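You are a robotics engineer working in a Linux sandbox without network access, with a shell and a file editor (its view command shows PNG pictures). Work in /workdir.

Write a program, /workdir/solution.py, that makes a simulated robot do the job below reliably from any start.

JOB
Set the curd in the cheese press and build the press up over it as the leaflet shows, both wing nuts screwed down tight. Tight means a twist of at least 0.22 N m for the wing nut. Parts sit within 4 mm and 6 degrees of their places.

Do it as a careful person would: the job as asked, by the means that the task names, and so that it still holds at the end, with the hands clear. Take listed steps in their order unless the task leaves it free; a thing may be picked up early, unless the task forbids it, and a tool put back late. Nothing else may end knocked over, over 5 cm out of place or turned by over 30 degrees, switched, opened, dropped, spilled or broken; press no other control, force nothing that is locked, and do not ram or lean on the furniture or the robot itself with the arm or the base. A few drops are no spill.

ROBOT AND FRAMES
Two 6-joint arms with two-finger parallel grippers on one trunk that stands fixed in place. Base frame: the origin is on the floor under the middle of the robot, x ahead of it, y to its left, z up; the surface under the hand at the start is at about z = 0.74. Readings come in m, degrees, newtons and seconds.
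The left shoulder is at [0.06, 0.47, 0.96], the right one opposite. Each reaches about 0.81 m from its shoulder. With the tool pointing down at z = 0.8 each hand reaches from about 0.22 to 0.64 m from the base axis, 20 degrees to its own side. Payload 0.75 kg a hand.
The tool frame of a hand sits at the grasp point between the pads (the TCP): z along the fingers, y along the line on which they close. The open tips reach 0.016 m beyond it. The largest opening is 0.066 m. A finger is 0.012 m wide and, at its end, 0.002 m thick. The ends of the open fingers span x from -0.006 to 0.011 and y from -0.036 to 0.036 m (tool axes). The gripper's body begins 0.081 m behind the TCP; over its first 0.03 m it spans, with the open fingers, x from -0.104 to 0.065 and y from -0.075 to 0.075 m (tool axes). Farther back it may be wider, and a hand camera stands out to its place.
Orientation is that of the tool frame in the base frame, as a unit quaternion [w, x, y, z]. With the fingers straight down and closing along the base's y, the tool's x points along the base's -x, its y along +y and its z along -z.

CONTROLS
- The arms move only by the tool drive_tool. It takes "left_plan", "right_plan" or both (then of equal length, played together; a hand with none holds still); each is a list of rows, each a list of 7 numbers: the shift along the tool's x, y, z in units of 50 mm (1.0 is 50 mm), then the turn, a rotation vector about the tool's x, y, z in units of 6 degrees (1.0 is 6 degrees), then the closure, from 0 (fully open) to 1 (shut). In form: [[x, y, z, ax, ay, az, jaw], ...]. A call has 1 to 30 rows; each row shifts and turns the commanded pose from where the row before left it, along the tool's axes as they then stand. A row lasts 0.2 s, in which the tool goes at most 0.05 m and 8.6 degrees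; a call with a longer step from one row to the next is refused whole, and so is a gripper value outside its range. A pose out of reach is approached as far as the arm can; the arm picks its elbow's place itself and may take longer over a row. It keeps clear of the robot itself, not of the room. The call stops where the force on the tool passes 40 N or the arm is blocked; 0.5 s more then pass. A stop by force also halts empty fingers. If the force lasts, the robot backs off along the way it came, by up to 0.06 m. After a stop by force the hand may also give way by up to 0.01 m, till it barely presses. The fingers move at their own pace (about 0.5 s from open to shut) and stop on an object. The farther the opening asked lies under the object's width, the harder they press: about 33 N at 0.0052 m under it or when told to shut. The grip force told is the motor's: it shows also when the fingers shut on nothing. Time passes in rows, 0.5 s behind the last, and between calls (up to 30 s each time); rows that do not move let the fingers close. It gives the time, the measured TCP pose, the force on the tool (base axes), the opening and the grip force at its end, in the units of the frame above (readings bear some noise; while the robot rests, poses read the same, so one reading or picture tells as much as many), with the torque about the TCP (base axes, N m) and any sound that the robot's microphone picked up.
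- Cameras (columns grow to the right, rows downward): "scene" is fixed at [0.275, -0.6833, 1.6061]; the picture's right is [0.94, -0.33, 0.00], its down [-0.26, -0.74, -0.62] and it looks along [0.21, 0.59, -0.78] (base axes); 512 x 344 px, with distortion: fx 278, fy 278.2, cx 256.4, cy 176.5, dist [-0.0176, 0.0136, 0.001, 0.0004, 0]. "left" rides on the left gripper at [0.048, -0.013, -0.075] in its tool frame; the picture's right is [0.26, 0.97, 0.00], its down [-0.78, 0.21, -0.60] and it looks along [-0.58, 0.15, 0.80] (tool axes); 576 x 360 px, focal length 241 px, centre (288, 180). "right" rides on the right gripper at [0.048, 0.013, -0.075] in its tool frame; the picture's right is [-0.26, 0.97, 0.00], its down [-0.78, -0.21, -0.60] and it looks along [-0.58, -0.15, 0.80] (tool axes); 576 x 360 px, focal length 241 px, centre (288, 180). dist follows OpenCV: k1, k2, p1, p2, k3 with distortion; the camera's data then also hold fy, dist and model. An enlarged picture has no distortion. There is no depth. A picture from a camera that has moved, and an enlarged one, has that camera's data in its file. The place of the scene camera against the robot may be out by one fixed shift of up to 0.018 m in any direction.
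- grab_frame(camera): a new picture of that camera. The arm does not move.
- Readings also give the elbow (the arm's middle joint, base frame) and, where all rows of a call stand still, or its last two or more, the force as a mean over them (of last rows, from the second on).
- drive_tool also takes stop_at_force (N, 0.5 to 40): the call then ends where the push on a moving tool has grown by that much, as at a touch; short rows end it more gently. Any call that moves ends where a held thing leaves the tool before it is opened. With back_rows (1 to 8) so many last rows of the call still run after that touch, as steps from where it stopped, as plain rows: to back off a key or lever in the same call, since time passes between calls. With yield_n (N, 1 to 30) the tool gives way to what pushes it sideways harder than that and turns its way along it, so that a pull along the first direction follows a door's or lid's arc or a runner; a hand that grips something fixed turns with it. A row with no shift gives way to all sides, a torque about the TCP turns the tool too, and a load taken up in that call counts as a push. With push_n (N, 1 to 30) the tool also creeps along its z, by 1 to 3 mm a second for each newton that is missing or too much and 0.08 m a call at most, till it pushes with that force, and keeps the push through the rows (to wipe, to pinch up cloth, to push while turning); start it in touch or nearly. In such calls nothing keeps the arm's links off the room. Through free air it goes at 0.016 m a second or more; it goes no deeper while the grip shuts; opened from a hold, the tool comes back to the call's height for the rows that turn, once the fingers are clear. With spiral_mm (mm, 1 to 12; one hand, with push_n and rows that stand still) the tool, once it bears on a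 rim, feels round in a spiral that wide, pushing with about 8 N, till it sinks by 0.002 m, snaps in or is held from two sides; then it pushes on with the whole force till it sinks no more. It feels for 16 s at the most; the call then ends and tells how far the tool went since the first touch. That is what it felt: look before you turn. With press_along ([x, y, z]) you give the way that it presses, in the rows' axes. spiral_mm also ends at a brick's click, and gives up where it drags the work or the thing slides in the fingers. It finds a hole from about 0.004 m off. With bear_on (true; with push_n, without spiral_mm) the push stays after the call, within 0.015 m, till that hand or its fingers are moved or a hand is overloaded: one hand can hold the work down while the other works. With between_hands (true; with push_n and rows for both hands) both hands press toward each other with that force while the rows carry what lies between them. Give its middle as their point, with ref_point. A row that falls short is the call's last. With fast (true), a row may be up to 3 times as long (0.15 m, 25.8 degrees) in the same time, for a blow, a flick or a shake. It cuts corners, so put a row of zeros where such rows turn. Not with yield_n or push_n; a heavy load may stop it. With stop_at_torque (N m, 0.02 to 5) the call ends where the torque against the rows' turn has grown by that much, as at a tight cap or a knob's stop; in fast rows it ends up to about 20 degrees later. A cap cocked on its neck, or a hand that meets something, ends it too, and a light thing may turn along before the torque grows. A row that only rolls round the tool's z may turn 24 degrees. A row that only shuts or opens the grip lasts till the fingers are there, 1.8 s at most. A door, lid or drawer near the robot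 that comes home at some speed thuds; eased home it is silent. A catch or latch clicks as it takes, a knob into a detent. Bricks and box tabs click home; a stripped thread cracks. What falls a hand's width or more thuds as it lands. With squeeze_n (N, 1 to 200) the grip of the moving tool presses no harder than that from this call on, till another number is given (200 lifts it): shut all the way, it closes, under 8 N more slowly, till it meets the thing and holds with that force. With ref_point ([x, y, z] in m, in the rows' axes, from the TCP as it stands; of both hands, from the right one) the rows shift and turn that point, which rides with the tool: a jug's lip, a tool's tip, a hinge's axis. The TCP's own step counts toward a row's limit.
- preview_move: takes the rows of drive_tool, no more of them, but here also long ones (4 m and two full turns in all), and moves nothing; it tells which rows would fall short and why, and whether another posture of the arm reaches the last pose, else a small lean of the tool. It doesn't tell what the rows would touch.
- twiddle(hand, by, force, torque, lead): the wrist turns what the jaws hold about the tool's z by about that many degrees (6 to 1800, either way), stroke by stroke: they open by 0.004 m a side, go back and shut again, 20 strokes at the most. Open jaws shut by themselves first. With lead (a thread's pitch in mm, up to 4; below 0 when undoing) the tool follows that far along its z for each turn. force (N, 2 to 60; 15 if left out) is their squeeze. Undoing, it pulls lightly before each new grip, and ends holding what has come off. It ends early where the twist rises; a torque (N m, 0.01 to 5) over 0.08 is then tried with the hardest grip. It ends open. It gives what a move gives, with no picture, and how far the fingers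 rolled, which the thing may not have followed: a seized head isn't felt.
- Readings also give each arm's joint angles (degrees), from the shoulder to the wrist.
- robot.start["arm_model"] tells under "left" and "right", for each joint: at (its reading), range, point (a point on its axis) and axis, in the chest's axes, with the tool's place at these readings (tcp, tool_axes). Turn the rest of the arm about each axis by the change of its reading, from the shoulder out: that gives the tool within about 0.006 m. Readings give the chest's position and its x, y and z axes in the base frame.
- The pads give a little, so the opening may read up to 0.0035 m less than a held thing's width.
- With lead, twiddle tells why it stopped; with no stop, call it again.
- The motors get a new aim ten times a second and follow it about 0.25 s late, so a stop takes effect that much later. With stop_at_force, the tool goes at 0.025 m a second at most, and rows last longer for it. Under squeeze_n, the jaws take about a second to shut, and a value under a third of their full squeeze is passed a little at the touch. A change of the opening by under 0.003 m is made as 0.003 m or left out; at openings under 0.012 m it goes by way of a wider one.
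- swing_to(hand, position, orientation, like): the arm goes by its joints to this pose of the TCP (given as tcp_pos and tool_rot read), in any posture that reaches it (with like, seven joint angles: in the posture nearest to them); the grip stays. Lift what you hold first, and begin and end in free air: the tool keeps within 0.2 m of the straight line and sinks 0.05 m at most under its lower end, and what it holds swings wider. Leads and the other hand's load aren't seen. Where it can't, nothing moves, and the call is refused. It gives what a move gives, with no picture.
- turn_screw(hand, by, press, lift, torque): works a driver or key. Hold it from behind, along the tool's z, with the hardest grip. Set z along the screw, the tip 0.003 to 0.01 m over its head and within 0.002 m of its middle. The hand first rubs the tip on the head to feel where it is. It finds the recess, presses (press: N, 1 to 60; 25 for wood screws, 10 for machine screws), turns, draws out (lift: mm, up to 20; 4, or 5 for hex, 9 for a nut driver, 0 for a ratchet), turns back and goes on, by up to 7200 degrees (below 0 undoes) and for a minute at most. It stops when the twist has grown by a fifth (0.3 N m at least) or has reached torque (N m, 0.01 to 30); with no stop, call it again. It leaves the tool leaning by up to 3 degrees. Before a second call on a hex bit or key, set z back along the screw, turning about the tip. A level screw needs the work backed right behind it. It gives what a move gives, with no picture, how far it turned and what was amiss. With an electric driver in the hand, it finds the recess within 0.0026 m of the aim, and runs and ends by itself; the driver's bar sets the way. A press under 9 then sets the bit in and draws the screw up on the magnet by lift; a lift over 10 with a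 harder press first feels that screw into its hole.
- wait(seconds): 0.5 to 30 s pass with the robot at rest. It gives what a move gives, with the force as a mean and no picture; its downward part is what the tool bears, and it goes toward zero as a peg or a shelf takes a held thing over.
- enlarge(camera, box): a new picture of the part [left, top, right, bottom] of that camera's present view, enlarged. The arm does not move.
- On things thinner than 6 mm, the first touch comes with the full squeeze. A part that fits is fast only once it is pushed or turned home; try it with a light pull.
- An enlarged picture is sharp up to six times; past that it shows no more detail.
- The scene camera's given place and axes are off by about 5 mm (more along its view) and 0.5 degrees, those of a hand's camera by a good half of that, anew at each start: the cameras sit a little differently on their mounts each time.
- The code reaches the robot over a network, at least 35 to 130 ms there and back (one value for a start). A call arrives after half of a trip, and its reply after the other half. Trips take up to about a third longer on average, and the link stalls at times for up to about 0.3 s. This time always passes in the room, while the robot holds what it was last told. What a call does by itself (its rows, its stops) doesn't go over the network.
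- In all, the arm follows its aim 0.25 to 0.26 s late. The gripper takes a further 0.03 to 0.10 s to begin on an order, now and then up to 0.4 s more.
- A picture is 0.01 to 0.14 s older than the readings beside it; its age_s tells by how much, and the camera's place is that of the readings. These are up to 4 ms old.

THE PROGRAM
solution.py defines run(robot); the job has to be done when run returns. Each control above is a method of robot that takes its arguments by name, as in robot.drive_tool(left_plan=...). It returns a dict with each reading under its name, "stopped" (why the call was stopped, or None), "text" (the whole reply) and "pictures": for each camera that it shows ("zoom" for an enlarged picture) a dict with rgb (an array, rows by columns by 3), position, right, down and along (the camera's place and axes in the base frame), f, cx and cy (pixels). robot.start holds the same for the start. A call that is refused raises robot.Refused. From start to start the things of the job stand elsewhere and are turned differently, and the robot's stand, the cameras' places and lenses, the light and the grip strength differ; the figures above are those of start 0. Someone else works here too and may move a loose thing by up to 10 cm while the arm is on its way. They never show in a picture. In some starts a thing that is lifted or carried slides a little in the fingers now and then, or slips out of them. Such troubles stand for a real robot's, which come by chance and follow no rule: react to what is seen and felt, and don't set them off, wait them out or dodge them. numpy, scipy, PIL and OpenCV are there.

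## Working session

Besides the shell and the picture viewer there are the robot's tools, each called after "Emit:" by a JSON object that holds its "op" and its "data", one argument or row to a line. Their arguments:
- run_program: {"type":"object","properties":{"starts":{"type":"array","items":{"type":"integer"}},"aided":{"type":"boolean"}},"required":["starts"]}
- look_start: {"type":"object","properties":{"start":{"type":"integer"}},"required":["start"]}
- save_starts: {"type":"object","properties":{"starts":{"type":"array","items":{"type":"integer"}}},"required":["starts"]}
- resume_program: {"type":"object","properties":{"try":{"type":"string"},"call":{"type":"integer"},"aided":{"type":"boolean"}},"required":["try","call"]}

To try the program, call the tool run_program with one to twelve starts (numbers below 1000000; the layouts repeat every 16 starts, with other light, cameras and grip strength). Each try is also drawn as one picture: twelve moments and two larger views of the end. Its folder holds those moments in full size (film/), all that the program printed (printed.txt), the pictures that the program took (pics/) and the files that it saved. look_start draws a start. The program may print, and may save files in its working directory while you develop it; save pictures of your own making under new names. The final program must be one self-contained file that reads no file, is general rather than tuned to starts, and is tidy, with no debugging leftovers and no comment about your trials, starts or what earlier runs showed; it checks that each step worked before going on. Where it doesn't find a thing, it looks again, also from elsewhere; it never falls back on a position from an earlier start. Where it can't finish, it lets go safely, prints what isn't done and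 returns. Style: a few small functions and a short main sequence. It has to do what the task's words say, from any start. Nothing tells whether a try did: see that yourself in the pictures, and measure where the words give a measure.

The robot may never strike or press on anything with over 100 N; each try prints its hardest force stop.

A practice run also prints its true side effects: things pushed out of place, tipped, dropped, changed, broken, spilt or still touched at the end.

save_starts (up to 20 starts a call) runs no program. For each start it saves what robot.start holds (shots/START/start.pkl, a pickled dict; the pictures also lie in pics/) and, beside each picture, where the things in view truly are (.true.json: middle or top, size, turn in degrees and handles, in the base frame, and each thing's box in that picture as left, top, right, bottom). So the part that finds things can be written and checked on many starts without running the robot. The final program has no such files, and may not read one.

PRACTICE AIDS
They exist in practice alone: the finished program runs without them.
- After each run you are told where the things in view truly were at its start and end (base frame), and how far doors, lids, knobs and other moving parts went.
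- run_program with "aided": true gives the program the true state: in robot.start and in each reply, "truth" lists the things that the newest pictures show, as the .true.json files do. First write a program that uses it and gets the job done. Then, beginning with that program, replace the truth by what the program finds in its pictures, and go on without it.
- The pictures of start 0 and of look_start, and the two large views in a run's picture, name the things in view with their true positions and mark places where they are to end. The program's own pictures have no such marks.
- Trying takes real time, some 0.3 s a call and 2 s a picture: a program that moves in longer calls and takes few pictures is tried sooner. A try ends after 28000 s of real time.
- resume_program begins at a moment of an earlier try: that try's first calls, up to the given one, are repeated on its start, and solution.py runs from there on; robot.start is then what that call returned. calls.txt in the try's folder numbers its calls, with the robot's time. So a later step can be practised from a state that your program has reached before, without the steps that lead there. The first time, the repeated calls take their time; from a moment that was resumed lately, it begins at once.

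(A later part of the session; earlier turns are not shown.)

```bash
cd /workdir; cat src/a_geom.py src/b_view.py src/c_parts.py
```

```text
import collections
import copy
import functools
import itertools
import math

import cv2
import numpy as np
from scipy import ndimage, optimize, spatial
from scipy.sparse import csgraph
from scipy.spatial.transform import Rotation

MM = 0.001
TABLE = 0.74
X, Y, Z = np.eye(3)
CHANCE = np.random.default_rng(0)


class Trouble(Exception):
    """A step did not work."""


# ---------------------------------------------------------------- poses (4 x 4 matrices)

def shift(x=0.0, y=0.0, z=0.0):
    pose = np.eye(4)
    pose[:3, 3] = x, y, z
    return pose


def turn(axis, degrees):
    pose = np.eye(4)
    pose[:3, :3] = cv2.Rodrigues(np.asarray(axis, float) * math.radians(degrees))[0]
    return pose


def place_of(pose):
    return pose[:3, 3]


def apply(pose, points):
    return np.asarray(points) @ pose[:3, :3].T + pose[:3, 3]


def inverse(pose):
    result = np.eye(4)
    result[:3, :3] = pose[:3, :3].T
    result[:3, 3] = -pose[:3, :3].T @ pose[:3, 3]
    return result


def nudged(pose, step):
    """The pose shifted by step[:3] (m) and turned about its own origin by step[3:] (degrees), in base axes."""
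    result = turn(step[3:], 1) @ pose
    result[:3, 3] = pose[:3, 3] + step[:3]
    return result


def step_between(start, end):
    """The step that nudges start to end."""
    spin = Rotation.from_matrix(end[:3, :3] @ start[:3, :3].T).as_rotvec(degrees=True)
    return np.concatenate([end[:3, 3] - start[:3, 3], spin])


def heading(pose):
    return math.degrees(math.atan2(pose[1, 0], pose[0, 0]))


def tilt(pose):
    """The angle between the pose's z axis and the upright."""
    return math.degrees(math.acos(np.clip(pose[2, 2], -1, 1)))


def best(scored, count=1):
    """The first few of the tuples, ordered by the score that each begins with."""
    return sorted(scored, key=lambda entry: -entry[0])[:count]


def length(vector):
    return np.linalg.norm(vector, axis=-1)


def unit(vector):
    return vector / (length(vector)[..., None] + 1e-12)


# ---------------------------------------------------------------- solids, given in mm

class Tube:
    """An upright cylinder, with a bore or without."""

    def __init__(self, radius, bottom, top, bore=0.0, at=(0, 0), rims=(0, 1)):
        self.radius, self.bore, self.heights = radius * MM, bore * MM, np.array([bottom, top]) * MM
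        self.at, self.rims = np.array([*at, 0]) * MM, rims
        self.corners = self.at + np.c_[[[-self.radius] * 2, [self.radius] * 2], self.heights]

    def edges(self, eye, spacing):
        """Points on the rims and on the outline seen from the eye, and the edge's direction at each."""
        for radius in filter(None, (self.radius, self.bore)):
            angles = np.linspace(0, 2 * np.pi, int(np.clip(6.3 * radius / spacing, 16, 96)), endpoint=False)
            outward = np.c_[np.cos(angles), np.sin(angles), 0 * angles]
            for rim in self.rims:
                yield self.at + radius * outward + self.heights[rim] * Z, outward[:, [1, 0, 2]] * [-1, 1, 0]
        x, y, _ = eye - self.at
        if math.hypot(x, y) > 1.05 * self.radius:
            for side in (-1, 1):
                angle = math.atan2(y, x) + side * math.acos(self.radius / math.hypot(x, y))
                foot = self.at + self.radius * np.array([math.cos(angle), math.sin(angle), 0])
                yield segment(foot + self.heights[0] * Z, foot + self.heights[1] * Z, spacing)

    def hides(self, points, eye, margin):
        """Which points' lines of sight pass through the tube, grown by the margin."""
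        start, ray = points - self.at, eye - points + 1e-9
        cuts = (self.heights + [-margin, margin] - start[:, 2:]) / ray[:, 2:]
        enter, leave = np.maximum(cuts.min(1), 0), np.minimum(cuts.max(1), 1)
        a, b, c = (ray[:, :2] ** 2).sum(1), (start * ray)[:, :2].sum(1), (start[:, :2] ** 2).sum(1)
        nearest, *ends = (a * t * t + 2 * b * t + c for t in (np.clip(-b / a, enter, leave), enter, leave))
        in_wall = np.maximum(*ends) > (self.bore - margin) ** 2 if self.bore else True
        return (enter < leave) & (nearest < (self.radius + margin) ** 2) & in_wall

    def distance(self, points):
        out = length(points[..., :2] - self.at[:2])
        across = np.maximum(out - self.radius, self.bore - out if self.bore else -1)
        along = np.maximum(self.heights[0] - points[..., 2], points[..., 2] - self.heights[1])
        return np.where((across > 0) & (along > 0), np.hypot(across, along), np.maximum(across, along))


class Block:
    """A convex solid between two polygons of as many corners."""

    def __init__(self, first, second):
        first, second = np.array(first) * MM, np.array(second) * MM
        self.corners = np.r_[first, second]
        self.lines = [*zip(first, np.roll(first, 1, 0)), *zip(second, np.roll(second, 1, 0)), *zip(first, second)]
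        self.faces = np.unique(spatial.ConvexHull(self.corners).equations.round(6), axis=0)

    def edges(self, eye, spacing):
        return (segment(a, b, spacing) for a, b in self.lines)

    def hides(self, points, eye, margin):
        outside = points @ self.faces[:, :3].T + self.faces[:, 3] - margin
        rate = (eye - points) @ self.faces[:, :3].T + 1e-12
        enter, leave = np.where(rate < 0, -outside / rate, 0).max(1), np.where(rate > 0, -outside / rate, 1).min(1)
        return np.maximum(enter, 0) < np.minimum(leave, 1)

    def distance(self, points):
        return (points @ self.faces[:, :3].T + self.faces[:, 3]).max(-1)


def box(xs, ys, zs):
    ring = [(xs[0], ys[0]), (xs[1], ys[0]), (xs[1], ys[1]), (xs[0], ys[1])]
    return Block(*([(x, y, z) for x, y in ring] for z in zs))


def bounds(solids):
    corners = np.concatenate([solid.corners for solid in solids])
    return corners.min(0), corners.max(0)


def segment(a, b, spacing):
    count = min(int(length(b - a) / spacing + 0.5), 24)
    return a + (b - a) * (np.arange(count)[:, None] + 0.5) / max(count, 1), np.tile(unit(b - a), (count, 1))


def hidden(solids, pose, points, eye, margin):
    points, eye = apply(inverse(pose), points), apply(inverse(pose), eye)
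    return np.any([solid.hides(points, eye, margin) for solid in solids], axis=0)


def screened(things, points, eyes, margin):
    """Which points are hidden by the things, from one eye or from one for each point."""
    covered, rays = np.zeros(len(points), bool), unit(points - eyes)
    for thing in things:
        low, high = bounds(thing.solids)
        near = length(np.cross(apply(thing.pose, (low + high) / 2) - points, rays)) < length(high - low) / 2 + margin
        if near.any():
            covered[near] |= hidden(thing.solids, thing.pose, points[near], np.broadcast_to(eyes, points.shape)[near], margin)
    return covered


# ---------------------------------------------------------------- fitting solids to pictures

SURPRISE = 0.004  # what a fit has to gain in its match for each squared spread that it strays from the guess


class View:
    """A picture, the pose of its camera, and the things that may stand in front of what is looked for."""

    def __init__(self, picture, camera, screens=()):
        self.camera, self.screens = camera, list(screens)
        self.focal, self.centre = picture["f"], np.array([picture["cx"], picture["cy"]]) - 0.5
        self.colours = cv2.GaussianBlur(picture["rgb"].astype(np.float32), (0, 0), 0.7)
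        self.size = np.array(self.colours.shape[1::-1])
        gx, gy = (cv2.Sobel(self.colours, -1, *order, scale=1 / 8) for order in ((1, 0), (0, 1)))
        xx, xy, yy = ((a * b).sum(2) for a, b in ((gx, gx), (gx, gy), (gy, gy)))
        faint = (1.5 + 0.03 * cv2.blur(self.colours.sum(2) / 3, (5, 5))) ** 2
        self.grain = np.dstack([xx - yy, 2 * xy]) / (xx + yy + faint)[..., None]

    @property
    def eye(self):
        return place_of(self.camera)

    def of(self, thing):
        """The same view, with this thing no longer a screen."""
        view = copy.copy(self)
        view.screens = [screen for screen in self.screens if screen is not thing]
        return view

    def project(self, points):
        local = apply(inverse(self.camera), points)
        return self.centre + self.focal * local[..., :2] / np.maximum(local[..., 2:], 1e-3)

    def ray(self, pixels):
        flat = (np.asarray(pixels, float) - self.centre) / self.focal
        return unit(np.concatenate([flat, np.ones_like(flat[..., :1])], -1) @ self.camera[:3, :3].T)

    def shows(self, points, border=2):
        pixels = self.project(points)
        seen = ((pixels >= border) & (pixels < self.size - border)).all(-1)
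        seen[seen] = ~screened(self.screens, points[seen], self.eye, 2 * MM)
        return seen

    def outline(self, solids, pose, spacing=4):
        """The solids' visible edge points, their pixels and the edges' normals in the picture."""
        eye = apply(inverse(pose), self.eye)
        edges = [edge for solid in solids for edge in solid.edges(eye, spacing * length(eye) / self.focal)]
        points, ways = (np.concatenate(part) for part in zip(*edges))
        points, ways = apply(pose, points), ways @ pose[:3, :3].T
        strides = np.minimum(length(np.diff(self.project(points), axis=0, prepend=0)), 12)
        seen = np.diff(np.cumsum(strides) // np.clip(strides.sum() / 300, spacing / 2, 10), prepend=-1) > 0
        seen[seen] = self.shows(points[seen])
        seen[seen] = ~hidden(solids, pose, points[seen], self.eye, -0.1 * MM)
        points, ways, pixels = points[seen], ways[seen], self.project(points[seen])
        return points, pixels, unit(self.project(points + 1e-4 * ways) - pixels)[:, ::-1] * [1, -1]

    def find_edges(self, pixels, normals, reach):
        """How far along its normal the likeliest edge lies from each pixel, and how clear it is (0 to 1)."""
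        steps = np.arange(-reach - 1, reach + 1.1, 0.5)
        line = pixels[:, None] + steps[:, None] * normals[:, None]
        profile = sum(sample(self.colours, line + side * normals[:, None, ::-1] * [1, -1]) for side in (-1, 0, 1)) / 3
        slope = length(profile[:, 2:] - profile[:, :-2])
        clear = slope / (slope + 2.5 + 0.04 * profile[:, 1:-1].mean(2))
        before, here, after = slope[:, :-2], slope[:, 1:-1], slope[:, 2:]
        merit = clear[:, 1:-1] ** 2 * np.exp(-(steps[2:-2] / reach) ** 2) * ((here >= before) & (here > after))
        best = np.arange(len(pixels)), merit.argmax(1)
        finer = 0.25 * (before - after)[best] / np.minimum((before - 2 * here + after)[best], -1e-6)
        return steps[2:-2][best[1]] + np.clip(finer, -0.25, 0.25), clear[:, 1:-1][best] * (merit[best] > 0)

    def slopes(self, points, normals, pivot):
        """Pixels moved along the normals for each part of a step about the pivot."""
        local = apply(inverse(self.camera), points)
        push = np.c_[normals, -(normals * local[:, :2]).sum(1) / local[:, 2]] * self.focal / local[:, 2:]
        push = push @ self.camera[:3, :3].T
        return np.c_[push, np.radians(np.cross(points - pivot, push))]

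    def agreement(self, pixels, normals, blur=0.0):
        """How well the picture's edges run as the given ones do: near 0 by chance, 1 at best."""
        grain = cv2.GaussianBlur(self.grain, (0, 0), blur) if blur else self.grain
        x, y = normals[..., 0], normals[..., 1]
        return (sample(grain, pixels) * np.stack([x * x - y * y, 2 * x * y], -1)).sum(-1)


def enlarged(robot, name, camera, focal, frame, points):
    """The named camera's view, enlarged round the points."""
    local = apply(inverse(camera), points)
    pixels = frame / 2 + focal * local[:, :2] / np.maximum(local[:, 2:], 0.02)
    low, high = np.clip([pixels.min(0), pixels.max(0)], 0, frame)
    size = frame * np.clip(((high - low) / frame).max(), 1 / 6, 0.95)
    corner = np.clip((low + high - size) / 2, 0, frame - size)
    return View(robot.enlarge(camera=name, box=[int(v) for v in (*corner, *corner + size)])["pictures"]["zoom"], camera)


def sample(image, pixels):
    """The image's values at an array of pixels, which need not be whole."""
    flat = np.asarray(pixels, np.float32).reshape(-1, 2)
    padded = np.resize(flat, (len(flat) // 1024 + 1, 1024, 2))
    values = cv2.remap(image, padded, None, cv2.INTER_LINEAR, borderMode=cv2.BORDER_REPLICATE)
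    return values.reshape(-1, *image.shape[2:])[:len(flat)].reshape(*np.shape(pixels)[:-1], *image.shape[2:])


def spread_of(across, up, lean, spin):
    """A spread of poses (its columns are independent, likely steps), from millimetres and degrees."""
    return np.diag([across * MM, across * MM, up * MM, lean, lean, spin])


def refine(solids, pose, views, spread, prior=None, reaches=(6, 4, 3, 2, 2, 1.5)):
    """The pose that lays the solids' edges on those of the views, within about the spread of the prior.
    Also gives what the views alone know about it (an inverse covariance)."""
    prior, stiffness = pose if prior is None else prior, np.linalg.inv(spread @ spread.T)
    knowledge = np.zeros((6, 6))
    for reach in reaches:
        rows = []
        for view in views:
            points, pixels, normals = view.outline(solids, pose)
            if len(points):
                noise = math.hypot(0.4, 0.15 * MM * view.focal / length(place_of(pose) - view.eye))
                rows.append(np.c_[view.slopes(points, normals, place_of(pose)),
                                  *view.find_edges(pixels, normals, reach), np.full(len(points), 3 * noise)])
        if not rows:
            break
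        slopes, (gaps, clear, noise) = np.concatenate(rows)[:, :6], np.concatenate(rows)[:, 6:].T
        step, pull = np.zeros(6), stiffness @ step_between(pose, prior)
        for _ in range(4):
            weights = clear ** 2 / (1 + ((gaps - slopes @ step) / (0.4 * reach)) ** 2) ** 2 / noise ** 2
            knowledge = slopes.T * weights @ slopes
            step = np.linalg.solve(knowledge + stiffness, slopes.T * weights @ gaps + pull)
        pose = nudged(pose, step)
    return pose, knowledge


def match(solids, pose, views):
    """How well the solids at this pose agree with the views (0 to 1)."""
    scores = np.concatenate([view.agreement(*view.outline(solids, pose)[1:]) for view in views])
    return scores.sum() / (len(scores) + 12)


def slide(solids, pose, view, radius, count=1):
    """The poses, at the same distance and up to radius pixels off, at which the solids best suit the view."""
    _, pixels, normals = view.outline(solids, pose)
    keep = np.linspace(0, len(pixels) - 1, min(len(pixels), 250)).astype(int)
    stride = max(1.0, radius / 24)
    grid = np.arange(-radius, radius + 0.1, stride)
    offsets = np.stack(np.meshgrid(grid, grid), -1)
    scores = view.agreement(pixels[keep] + offsets[:, :, None], normals[keep], 0.7 * stride).sum(-1) / (len(keep) + 3)
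    peaks = np.argwhere(scores == ndimage.maximum_filter(scores, 5))
    peaks = peaks[np.argsort(-scores[tuple(peaks.T)])[:count]]
    ray = place_of(pose) - view.eye
    middle = pixels.mean(0) if len(pixels) else view.centre
    swings = [np.degrees(np.cross(view.ray(middle), view.ray(middle + offsets[tuple(peak)]))) for peak in peaks]
    return [(scores[tuple(peak)], shift(*np.cross(np.radians(swing), ray)) @ pose) for peak, swing in zip(peaks, swings)]


def scatter(solids, pose, views, spread):
    """Poses within about the spread that suit the views, with rough scores: the ends of many short random climbs."""
    draws, outlines = np.zeros((40, 6)), [[part[::1 + len(part) // 80] for part in view.outline(solids, pose)] for view in views]
    for reach, blur in ((1.2, 3), (0.5, 2.5), (0.3, 2), (0.15, 1.5)):
        draws = draws[:, None] + reach * CHANCE.normal(size=(len(draws), 25, 6)) * (np.arange(25) > 0)[:, None]
        scores = -SURPRISE * length(draws) ** 2
        for view, (points, pixels, normals) in zip(views, outlines):
            moves = [draws @ (view.slopes(points, way + 0 * normals, place_of(pose)) @ spread).T for way in np.eye(2)]
            scores += view.agreement(pixels + np.stack(moves, -1), normals, blur).sum(-1) / (len(points) + 3) / len(views)
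        draws, scores = draws[np.arange(len(draws)), scores.argmax(1)], scores.max(1)
    return [(score, nudged(pose, spread @ draw)) for score, draw in zip(scores, draws)]


# ---------------------------------------------------------------- the parts and the hand (mm; a part's origin is at its foot)

ROD_X, ROD_TOP, PLATE_TOP = 95.7, 233.5, 25
PLATE = [box((-130, 130), (-85, 85), (3, PLATE_TOP)),
         *(Tube(7, PLATE_TOP, PLATE_TOP + 7, at=(x, 0), rims=(1,)) for x in (-ROD_X, ROD_X)),
         *(Tube(4, PLATE_TOP, PLATE_TOP + 6.5, at=at) for at in itertools.product((-53.4, 53.4), repeat=2))]
RODS = [[Tube(3.75, PLATE_TOP + 7, ROD_TOP - 23.5, at=(x, 0), rims=(1,)), Tube(4, ROD_TOP - 23.5, ROD_TOP - 1, at=(x, 0), rims=(1,)),
         Tube(3.2, ROD_TOP - 1, ROD_TOP, at=(x, 0), rims=(1,))] for x in (-ROD_X, ROD_X)]
BASE = PLATE + RODS[0] + RODS[1]
WING = [(7.6, 1.4), (13.1, 3.1), (20.5, 11.8), (20.4, 19.3), (14.1, 20.3), (7.6, 11)]
SHAPES = {
    "base": BASE,
    "board": [box((-110, 110), (-50, 50), (0, 8)), *(Tube(3.5, 8, 22, at=(x, 20), rims=(1,)) for x in (-80, -30)),
              *(box((x - 8, x + 8), (17, 33), (8, 16)) for x in (20, 75))],
    "leaflet": [Block(*([(x, -96, 0), (x, 96, 0), (x, 0, 265)] for x in (-210, 210)))],
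    "dish": [Tube(70, 0, 24, 66.3), Tube(54, 3, 9, 51.9, rims=(1,)), Tube(52.2, 3, 6.9, 49.9, rims=(1,)), Tube(67, 0.5, 4, rims=())],
    "hoop": [Tube(49, 0, 75, 46.4), Tube(46.7, 1, 74, 45.4, rims=(1,)), Tube(45, 1, 47, rims=(1,))],
    "follower": [Tube(44.5, 0, 12), Tube(10, 12, 30), Tube(8, 30, 32, rims=(1,))],
    "block": [Tube(21.6, 0, 45, 10.3)],
    "bar": [box((-118, 118), (-17, 17), (0, 18)), *(Tube(4.8, 18, 18.05, at=(x, 0), rims=(1,)) for x in (-ROD_X, ROD_X))],
    "spring": [Tube(8.8, 2, 38, 5.5)],
    "washer": [Tube(13, 0, 3, 4.3)],
    "nut": [Tube(8.3, 0, 11, 4.2), *(Block(*([(x, side * y, z) for y, z in WING] for x in (-1.5, 1.5))) for side in (-1, 1))]}
# Edges that help to tell a part from other things, though not to measure it.
MARKS = {"spring": [Tube(8.9, z, z + 0.01, rims=(1,)) for z in range(6, 36, 4)]}
PALM = [box((-25, 25), (-75, 75), (-100, -81)), box((-104, -30), (-23, 23), (-138, -95)), box((30, 68), (-28, 28), (-95, -65)),
        Tube(42, -200, -100)]


class Thing:
    """A part, or something that is only in the way."""

    def __init__(self, kind, pose, solids=None):
        self.kind, self.pose, self.solids = kind, pose, solids or SHAPES[kind]
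        self.fitted = self.lost = False


def lost(thing, how="is not where it was"):
    thing.lost = True
    return Trouble(f"the {thing.kind} {how}")


@functools.cache
def edge_points(kind):
    return np.concatenate([points for solid in SHAPES[kind] for eye in (X, Y) for points, _ in solid.edges(eye, 3 * MM)])


@functools.cache
def outer_points(kind):
    """Points on a part's edges, about a centimetre apart."""
    return edge_points(kind)[np.unique((edge_points(kind) / (10 * MM)).round(), axis=0, return_index=True)[1]]


def points_on(thing):
    points = outer_points(thing.kind)
    return apply(thing.pose, points[np.linspace(0, len(points) - 1, min(len(points), 30)).astype(int)])


def middle_of(thing):
    return apply(thing.pose, np.mean(bounds(thing.solids), axis=0))


def corners_of(thing, margin=0.0):
    low, high = bounds(thing.solids)
    return apply(thing.pose, list(itertools.product(*zip(low - margin, high + margin))))


def without(things, thing):
    return [other for other in things if other is not thing]


def locate(thing, guesses, views, spread, tries=5):
    """The match and the pose of a thing that lies within about the spread of one of the guesses, most likely the first."""
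    solids, views, fits = thing.solids, [view.of(thing) for view in views], []
    starts = [(score, pose, index) for index, guess in enumerate(guesses) for score, pose in scatter(solids, guess, views, spread)]
    for _, pose, index in [(0, guesses[0], 0), *best(starts, tries)]:
        pose = refine(solids, pose, views, spread, guesses[index], (7, 5, 3, 2, 2))[0]
        strays = length(np.linalg.solve(spread, step_between(guesses[index], pose))) ** 2 + 5 * (index > 0)
        fits.append((match(solids, pose, views) - SURPRISE * strays, pose))
    pose = best(fits)[0][1]
    return math.sqrt(math.prod(max(match(edges, pose, views), 0) for edges in (solids, MARKS.get(thing.kind, solids)))), pose


def fingers(opening):
    """The fingers' tapered ends, in the tool frame."""
    tip = [(-1.3, 0, 16), (8.7, 0, 16), (8.7, 1.5, 16), (-1.3, 1.5, 16)]
    root = [(-21.5, 5.4, -45), (20.5, 6.3, -45), (21.1, 27.9, -45), (-21.5, 27.9, -45)]
    return [Block(*([(x, side * (opening / MM / 2 + y), z) for x, y, z in ring] for ring in (tip, root))) for side in (-1, 1)]


def knuckles(opening):
    """The fingers' thick rear parts."""
    return [box((-25, 32), sorted(side * (opening / MM / 2 + y) for y in (6, 27)), (-70, -44)) for side in (-1, 1)]


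def camera_mount(side):
    """The hand camera's pose in the tool frame as it is built, before it is measured."""
    sign = 1 if side == "left" else -1
    return shift(0.0484, -0.0129 * sign, -0.074) @ turn(Z, 90 - 14.84 * sign) @ turn(X, -36.64)


@functools.cache
def hand_balls(side):
    """Balls that fill the shut hand: middle in the tool frame, radius, and their share of the opening along y."""
    body = [(50, -13 if side == "left" else 13, -79, 20), (-6, 0, -125, 40), (0, 0, -165, 40), (-45, 0, -122, 25),
            *((x, y, z, 15) for x in (-70, -91) for y in (-10, 10) for z in (-109, -127)),
            *((x, y, -95, 15) for x in (-13, 13) for y in range(-63, 64, 18))]
    finger = [(x, 16, z, 12.5) for x in (-14, 3, 21) for z in (-52, -69)]
    for back in (0.8, 6, 12, 20, 30, 42, 55):
        radius = 0.75 + 0.17 * back
        edges = -1.3 - 0.33 * back + 0.7 * radius, 8.7 + 0.2 * back - 0.7 * radius
        finger += [(x, 0.1 * back + radius, 16 - back, radius) for x in edges]
    return np.array([(*np.array(ball) * MM, 0) for ball in body]
                    + [(*np.array(ball) * [1, sign, 1, 1] * MM, sign / 2) for ball in finger for sign in (-1, 1)])


FRAME, FOCAL = np.array([576, 360]), 241.3
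```

```bash
cd /workdir; cat src/c_scan.py src/d_kin.py src/e_arm.py src/f_cal.py
```

```text
# ---------------------------------------------------------------- searching the table

class Mosaic:
    """The edges that some views show, laid on level planes over the table."""

    def __init__(self, views, area, pitch):
        self.views, self.pitch, self.layers, self.low = views, pitch, {}, np.min(area, 0)[:2]
        self.size = (np.ptp(area, axis=0)[:2] / pitch).astype(int)
        self.fields = [self.levelled(view) for view in views]

    def levelled(self, view):
        """The view's edges as they would run on a level plane, and where its screens leave the table in sight."""
        pixels = np.stack(np.meshgrid(*map(np.arange, view.size)), -1)
        grain = view.grain @ [1, 1j]
        normals = np.stack([np.sqrt(grain).real, np.sqrt(grain).imag], -1)
        normals = np.dstack([normals, -(normals * (pixels - view.centre)).sum(-1) / view.focal]) @ view.camera[:2, :3].T
        grain = abs(grain) * (unit(normals) @ [1, 1j]) ** 2
        rays = view.ray(pixels[3::6, 3::6])
        spots = view.eye + rays * (TABLE + 0.03 - view.eye[2]) / np.minimum(rays[..., 2:], -0.1)
        seen = cv2.resize(view.shows(spots, 0).astype(np.float32), view.size)
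        blur = 0.6 * self.pitch * view.focal / np.median(length(spots - view.eye))
        return cv2.GaussianBlur((np.dstack([grain.real, grain.imag, 1 + 0 * seen]) * seen[..., None]).astype(np.float32), (0, 0), blur)

    def layer(self, level):
        """The edges on the plane that lies so many pitches above the table: row after row, twice over."""
        if level not in self.layers:
            plane = np.c_[np.eye(4, 2) * self.pitch, [*self.low, TABLE + level * self.pitch, 1]]
            total = np.zeros((*self.size[::-1], 3), np.float32)
            for view, field in zip(self.views, self.fields):
                lens = np.c_[np.eye(3, 2) * view.focal, [*view.centre, 1]]
                total += cv2.warpPerspective(field, lens @ inverse(view.camera)[:3] @ plane, self.size,
                                             flags=cv2.WARP_INVERSE_MAP + cv2.INTER_LINEAR)
            self.layers[level] = np.tile((total[..., :2] / (total[..., 2:] + 0.3)).reshape(-1, 2).T, 2).copy()
        return self.layers[level]

    def scores(self, solids, stance):
        """How well the solids' level edges, as seen from above, suit each spot of the table."""
        eye, (low, high) = apply(inverse(stance), 9 * Z), bounds(solids)
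        edges = [edge for solid in solids for edge in solid.edges(eye, max(2 * MM, length(high - low) / 25))]
        points, ways = (np.concatenate(part) for part in zip(*edges))
        points, ways = apply(stance, points), ways @ stance[:3, :3].T
        weights = sum(1.0 - hidden(solids, stance, points, Z + 0.4 * side, -0.1 * MM) for side in (X, -X, Y, -Y))
        keep = (weights > 1) & (abs(ways[:, 2]) < 0.7)
        cells, grains = (points[keep] / self.pitch).round().astype(int), -weights[keep] * (unit(ways[keep, :2]) @ [1, 1j]) ** 2
        lengthwise = (grains * np.conj(grains.sum() + 1e-3)).real > 0
        return np.sqrt(math.prod(self.agreement(cells[group], grains[group]) for group in (lengthwise, ~lengthwise) if group.any()))

    def agreement(self, cells, grains):
        total = np.zeros(self.size.prod(), np.float32)
        for (x, y, level), grain in zip(cells, grains / abs(grains).sum()):
            start = (y * self.size[0] + x) % len(total)
            for edges, share in zip(self.layer(level), (grain.real, grain.imag)):
                cv2.scaleAdd(edges[start:start + len(total)], share, total, total)
        return np.maximum(total, 0).reshape(self.size[::-1])

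    def candidates(self, solids, stances, count):
        """The likeliest poses of the solids on the table, each in one of the stances."""
        top, choice = np.zeros(self.size[::-1], np.float32), np.zeros(self.size[::-1], int)
        for index, stance in enumerate(stances):
            scores = self.scores(solids, stance)
            choice[scores > top], top = index, np.maximum(scores, top)
        peaks = np.argwhere((top == ndimage.maximum_filter(top, 7)) & (top > 0))
        return best([(top[y, x], shift(*self.low + self.pitch * np.array([x, y]), TABLE) @ stances[choice[y, x]]) for y, x in peaks], count)


def lying(kind, yaw, pitch=0, roll=0):
    """A part's pose on its side, with its middle over the origin."""
    pose = turn(Z, yaw) @ turn(Y, 90 - pitch) @ turn(Z, roll) @ shift(*-np.mean(bounds(SHAPES[kind]), axis=0))
    return shift(0, 0, -apply(pose, edge_points(kind))[:, 2].min()) @ pose


def stances(kind):
    """The ways in which a thing may rest: those upright, then any on its side."""
    yaws = {"base": range(0, 180, 3), "leaflet": range(0, 180, 3), "board": range(0, 360, 3), "bar": range(0, 180, 2),
            "nut": range(0, 180, 15)}.get(kind, [0])
    leans = {"block": [(0, 0)], "spring": [(0, 0), (25, 0)], "nut": [(0, -20), (0, 0), (0, 20)]}.get(kind, [])
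    return filter(None, ([turn(Z, yaw) for yaw in yaws], [lying(kind, yaw, *lean) for yaw in range(0, 360, 12) for lean in leans]))


# ---------------------------------------------------------------- the arms' kinematics (joint angles in degrees)

SHOULDERS = {"left": np.array([0.06, 0.47, 0.96]), "right": np.array([0.06, -0.47, 0.96])}
UPPER_ARM, FOREARM, HAND = 0.3058, 0.3, 0.1997
JOINTS = [(Z, 0), (Y, UPPER_ARM), (Y, FOREARM), (Z, 0), (Y, 0), (Z, HAND)]


def turns(axis, degrees):
    """Rotation matrices about one axis for an array of angles."""
    across, angles = np.cross(np.eye(3), axis), np.radians(degrees)[..., None, None]
    return np.eye(3) + np.sin(angles) * across + (1 - np.cos(angles)) * across @ across


def links(shoulder, angles):
    """The pose at the end of each link, for one set of angles or an array of them. The last is the tool's."""
    pose, poses = np.tile(shift(*shoulder), (*np.shape(angles)[:-1], 1, 1)), []
    for (axis, reach), angle in zip(JOINTS, np.moveaxis(angles, -1, 0)):
        pose = pose.copy()
        pose[..., :3, :3] = pose[..., :3, :3] @ turns(axis, angle)
        pose[..., :3, 3] += reach * pose[..., :3, 2]
        poses.append(pose)
    return poses


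def angles_for(shoulder, poses):
    """The joint angles that give tool poses, elbow up. Out of reach, the arm is stretched toward them."""
    wrist = poses[..., :3, 3] - HAND * poses[..., :3, 2] - shoulder
    span = np.clip(length(wrist), 0.05, UPPER_ARM + FOREARM)
    waist = np.degrees(np.arctan2(wrist[..., 1], wrist[..., 0]))
    elbow = np.arccos(np.clip((span ** 2 - UPPER_ARM ** 2 - FOREARM ** 2) / (2 * UPPER_ARM * FOREARM), -1, 1))
    lean = (np.arctan2(length(wrist[..., :2]), wrist[..., 2])
            - np.arctan2(FOREARM * np.sin(elbow), UPPER_ARM + FOREARM * np.cos(elbow)))
    rest = np.swapaxes(turns(Z, waist) @ turns(Y, np.degrees(lean + elbow)), -1, -2) @ poses[..., :3, :3]
    roll, spin = np.arctan2(rest[..., 1, 2], rest[..., 0, 2]), np.arctan2(rest[..., 2, 1], -rest[..., 2, 0])
    pitch = np.arccos(np.clip(rest[..., 2, 2], -1, 1))
    return np.stack([waist, *np.degrees([lean, elbow, roll, pitch, spin])], -1)


# ---------------------------------------------------------------- an arm

# What sets the true hand apart from its readings: offsets of the six joints (degrees), a shift of the shoulder,
# and a step of the camera on its mount.
FLAW_SPREAD = np.r_[1.5, 1.5, 1.5, 3, 3, 3, 3 * MM, 3 * MM, 1 * MM, [5 * MM] * 3, [0.25] * 3]


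def play(angles):
    """How far each joint trails its aim, through friction."""
    return np.array([0.3, 0.45 + 0.4 * abs(math.sin(math.radians(angles[1]))), 0.38, 0.08, 0.15, 0.15])


def in_steps(shoulder, corners, stride):
    """Joint angles along straight lines between the corners, so close that the tool goes a stride (m) at most."""
    path = []
    for start, end in zip(corners, corners[1:]):
        poses = links(shoulder, np.linspace(start, end, 9))[-1]
        spins = Rotation.from_matrix(poses[1:, :3, :3] @ np.swapaxes(poses[:-1, :3, :3], 1, 2)).magnitude()
        count = 8 * max(length(np.diff(poses[:, :3, 3], axis=0)).max() / stride, np.degrees(spins).max() / min(300 * stride + 2, 7 + 30 * stride))
        path.extend(np.linspace(start, end, int(count) + 2)[1:])


class Arm:
    """One arm with its gripper and camera. Poses and angles are true ones, unless they are called readings."""

    def __init__(self, robot, side):
        self.robot, self.side, self.flaws, self.sightings = robot, side, 0 * FLAW_SPREAD, []
        self.closure, self.load, self.sag, self.floor = 0.0, None, np.zeros(6), TABLE
        self.rest = shift(*SHOULDERS[side]) @ turn(Z, -75 * np.sign(SHOULDERS[side][1])) @ shift(0.21, 0, 0.14) @ turn(Y, 180)
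        self.read(robot.start)
        self.aim = self.readings

    def read(self, reply):
        pose = shift(*reply[self.side + "_tcp_pos"])
        pose[:3, :3] = Rotation.from_quat(np.roll(reply[self.side + "_tool_rot"], -1)).as_matrix()
        self.readings, self.opening = angles_for(SHOULDERS[self.side], pose), reply[self.side + "_opening"]
        self.force, self.torque = (np.array(reply[self.side + name]) for name in ("_force", "_torque"))
        self.reply = reply
        if self.load:
            self.load[0].pose = self.pose @ self.load[1]

    @property
    def shoulder(self):
        return SHOULDERS[self.side] + self.flaws[6:9]

    @property
    def angles(self):
        return self.readings + self.flaws[:6]

    @property
    def pose(self):
        return links(self.shoulder, self.angles)[-1]

    def body(self):
        poses = links(self.shoulder, self.angles)
        return [Thing("hand", poses[5], PALM + fingers(self.opening) + knuckles(self.opening)),
                *(Thing("limb", pose, [Tube(45, -300, 0)]) for pose in poses[1:3])]

    def camera(self, readings, flaws):
        tool = links(SHOULDERS[self.side] + flaws[6:9], readings + flaws[:6])[-1]
        return tool @ nudged(camera_mount(self.side), flaws[9:])

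    def send(self, orders, **options):
        """Plays rows, each given as joint readings to aim at and a closure. Tells whether nothing stopped the arm."""
        for first in range(0, len(orders), 30):
            rows = []
            for aim, self.closure in orders[first:first + 30]:
                before, after = links(self.shoulder, np.array([self.aim, aim]))[-1]
                step = step_between(np.eye(4), inverse(before) @ after).round(7)
                rows.append([float(value) for value in (*step[:3] / 0.05, *step[3:] / 6, self.closure)])
                self.aim = aim
            self.read(self.robot.drive_tool(**{self.side + "_plan": rows}, **options))
            if self.reply["stopped"]:
                self.aim = self.readings
                if self.load and "left the tool" in self.reply["stopped"]:
                    thing, self.load = self.load[0], None
                    raise lost(thing, "slipped out of the fingers")
                return False
        return True

    def drive(self, corners, stride, learn=0.6, **options):
        """Goes through the corners (joint angles), each joint's aim leading it by its play.
        Of what it misses them by, it takes a share for the arm's sag; in touch with things that share is to be 0."""
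        corners = np.array(corners) - self.flaws[:6]
        corners[:, 2] = np.maximum(corners[:, 2], 11)
        aims, reached, ways = [self.aim], self.readings, np.zeros(6)
        for wanted in in_steps(self.shoulder, [self.readings, *corners], stride):
            moves = abs(wanted - reached) > 0.06
            ways, reached = np.where(moves, np.sign(wanted - reached), ways), np.where(moves, wanted, reached)
            aims.append(reached + ways * play(reached) - self.sag)
        aims = [aim for pair in zip(aims, aims[1:]) for aim in in_steps(self.shoulder, pair, 0.048)]
        done = self.send([(aim, self.closure) for aim in aims], **options)
        if done:
            self.sag = np.clip(self.sag + learn * (self.readings - reached), -3, 3)
        return done

    def glide(self, poses, stride=0.01, **options):
        """Goes in straight lines from where the tool is through the poses."""
        path = []
        for start, end in zip([self.pose, *poses], poses):
            step = step_between(start, end)
            count = int(max(length(step[:3]) / stride, length(step[3:]) / 4)) + 1
            path += [nudged(start, step * part / count) for part in range(1, count + 1)]
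        corners = angles_for(self.shoulder, np.array(path))
        if abs(np.diff(corners, axis=0, prepend=[self.angles])).max() > 40 or corners[:, 2].min() < 3:
            raise Trouble(f"the {self.side} arm cannot go straight there")
        return self.drive(corners, 0.02, **options)

    def settle(self, pose, within=1.2 * MM):
        """Brings the tool to the pose in free air, most exactly in the level."""
        for learn in (0.5, 0.4, 0.3, 0.25, 0.2, 0.2):
            self.glide([pose], 0.006, learn=learn)
            if length(step_between(self.pose, pose) * [1, 1, 0.3, 0.4 * MM, 0.4 * MM, 0.4 * MM]) < within:
                break

    def grip(self, opening, **options):
        self.closure = 1 - min(opening / 0.066, 1)
        self.read(self.robot.drive_tool(**{self.side + "_plan": [[0] * 6 + [self.closure]] * 2}, **options))

    def view(self, points):
        """A picture, enlarged round the points."""
        view = enlarged(self.robot, self.side, self.camera(self.readings, self.flaws), FOCAL, FRAME, points)
        view.screens = [Thing("hand", self.pose, fingers(self.opening) + knuckles(self.opening))]
        return view


# ---------------------------------------------------------------- measuring the arms' flaws

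def sight_base(view, guess, doubt):
    """The base's pose in one view, if the guess is up to doubt (degrees) off; also its knowledge and match."""
    starts = [start for spin, rise in itertools.product(np.linspace(-doubt, doubt, 5), (-3, 0, 3))
              for start in slide(PLATE, shift(0, 0, rise * doubt * MM) @ guess @ turn(Z, spin), view, view.focal * doubt / 40, 2)]
    spread, fits = spread_of(5 * doubt, 5 * doubt, doubt, doubt), []
    for _, pose in best(starts, 4):
        pose, _ = refine(PLATE, pose, [view], spread, guess, (8, 6, 4, 3, 2))
        pose, knowledge = refine(BASE, pose, [view], spread, guess, (8, 6, 5, 4, 3, 2, 2))
        fits.append((match(BASE, pose, [view]), pose, knowledge))
    return best(fits)[0]


def sight_fingers(view, tool, opening):
    """The tool's pose as the fingers show it in one view; also its knowledge and match."""
    solids, view.screens = fingers(opening), [Thing("hand", tool, knuckles(opening))]
    ray = unit(place_of(tool) - view.eye)
    starts = [slide(solids, shift(*ray * depth) @ tool, view, view.focal / 9)[0] for depth in np.arange(-12, 13, 2) * MM]
    fits = [refine(solids, pose, [view], spread_of(5, 5, 0.4, 0.4), tool) for _, pose in best(starts, 3)]
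    return best([(match(solids, pose, [view]), pose, knowledge) for pose, knowledge in fits])[0]


def note_sighting(arm, view, pose, knowledge, of_base):
    doubt = np.linalg.inv(knowledge + np.eye(6)) + spread_of(0.3, 0.3, 0.1, 0.1) ** 2
    arm.sightings.append((of_base, arm.readings, view.camera, pose, np.linalg.cholesky(np.linalg.inv(doubt)).T))


def calibrate(arms, base):
    """Finds the arms' flaws and the base's pose that explain all sightings best. Gives the pose."""
    def unpack(values):
        return (values[3:].reshape(len(arms), -1) * FLAW_SPREAD,
                shift(*place_of(base)[:2] + 0.1 * values[:2], TABLE) @ turn(Z, heading(base) + 30 * values[2]))

    def misfits(values):
        flaws, pose = unpack(values)
        for arm, own in zip(arms, flaws):
            cameras = arm.camera(np.array([sighting[1] for sighting in arm.sightings]).reshape(-1, 6), own)
            for (of_base, _, believed, seen, weight), camera in zip(arm.sightings, cameras):
                relative = inverse(camera) @ pose if of_base else inverse(nudged(camera_mount(arm.side), own[9:]))
                yield weight @ step_between(seen, believed @ relative)

    fit = optimize.least_squares(lambda values: np.concatenate([values, *misfits(values)]),
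                                 np.zeros(3 + len(arms) * len(FLAW_SPREAD)), loss="soft_l1", ftol=1e-4)
    flaws, pose = unpack(fit.x)
    for arm, own in zip(arms, flaws):
        arm.flaws = own
    return pose
```

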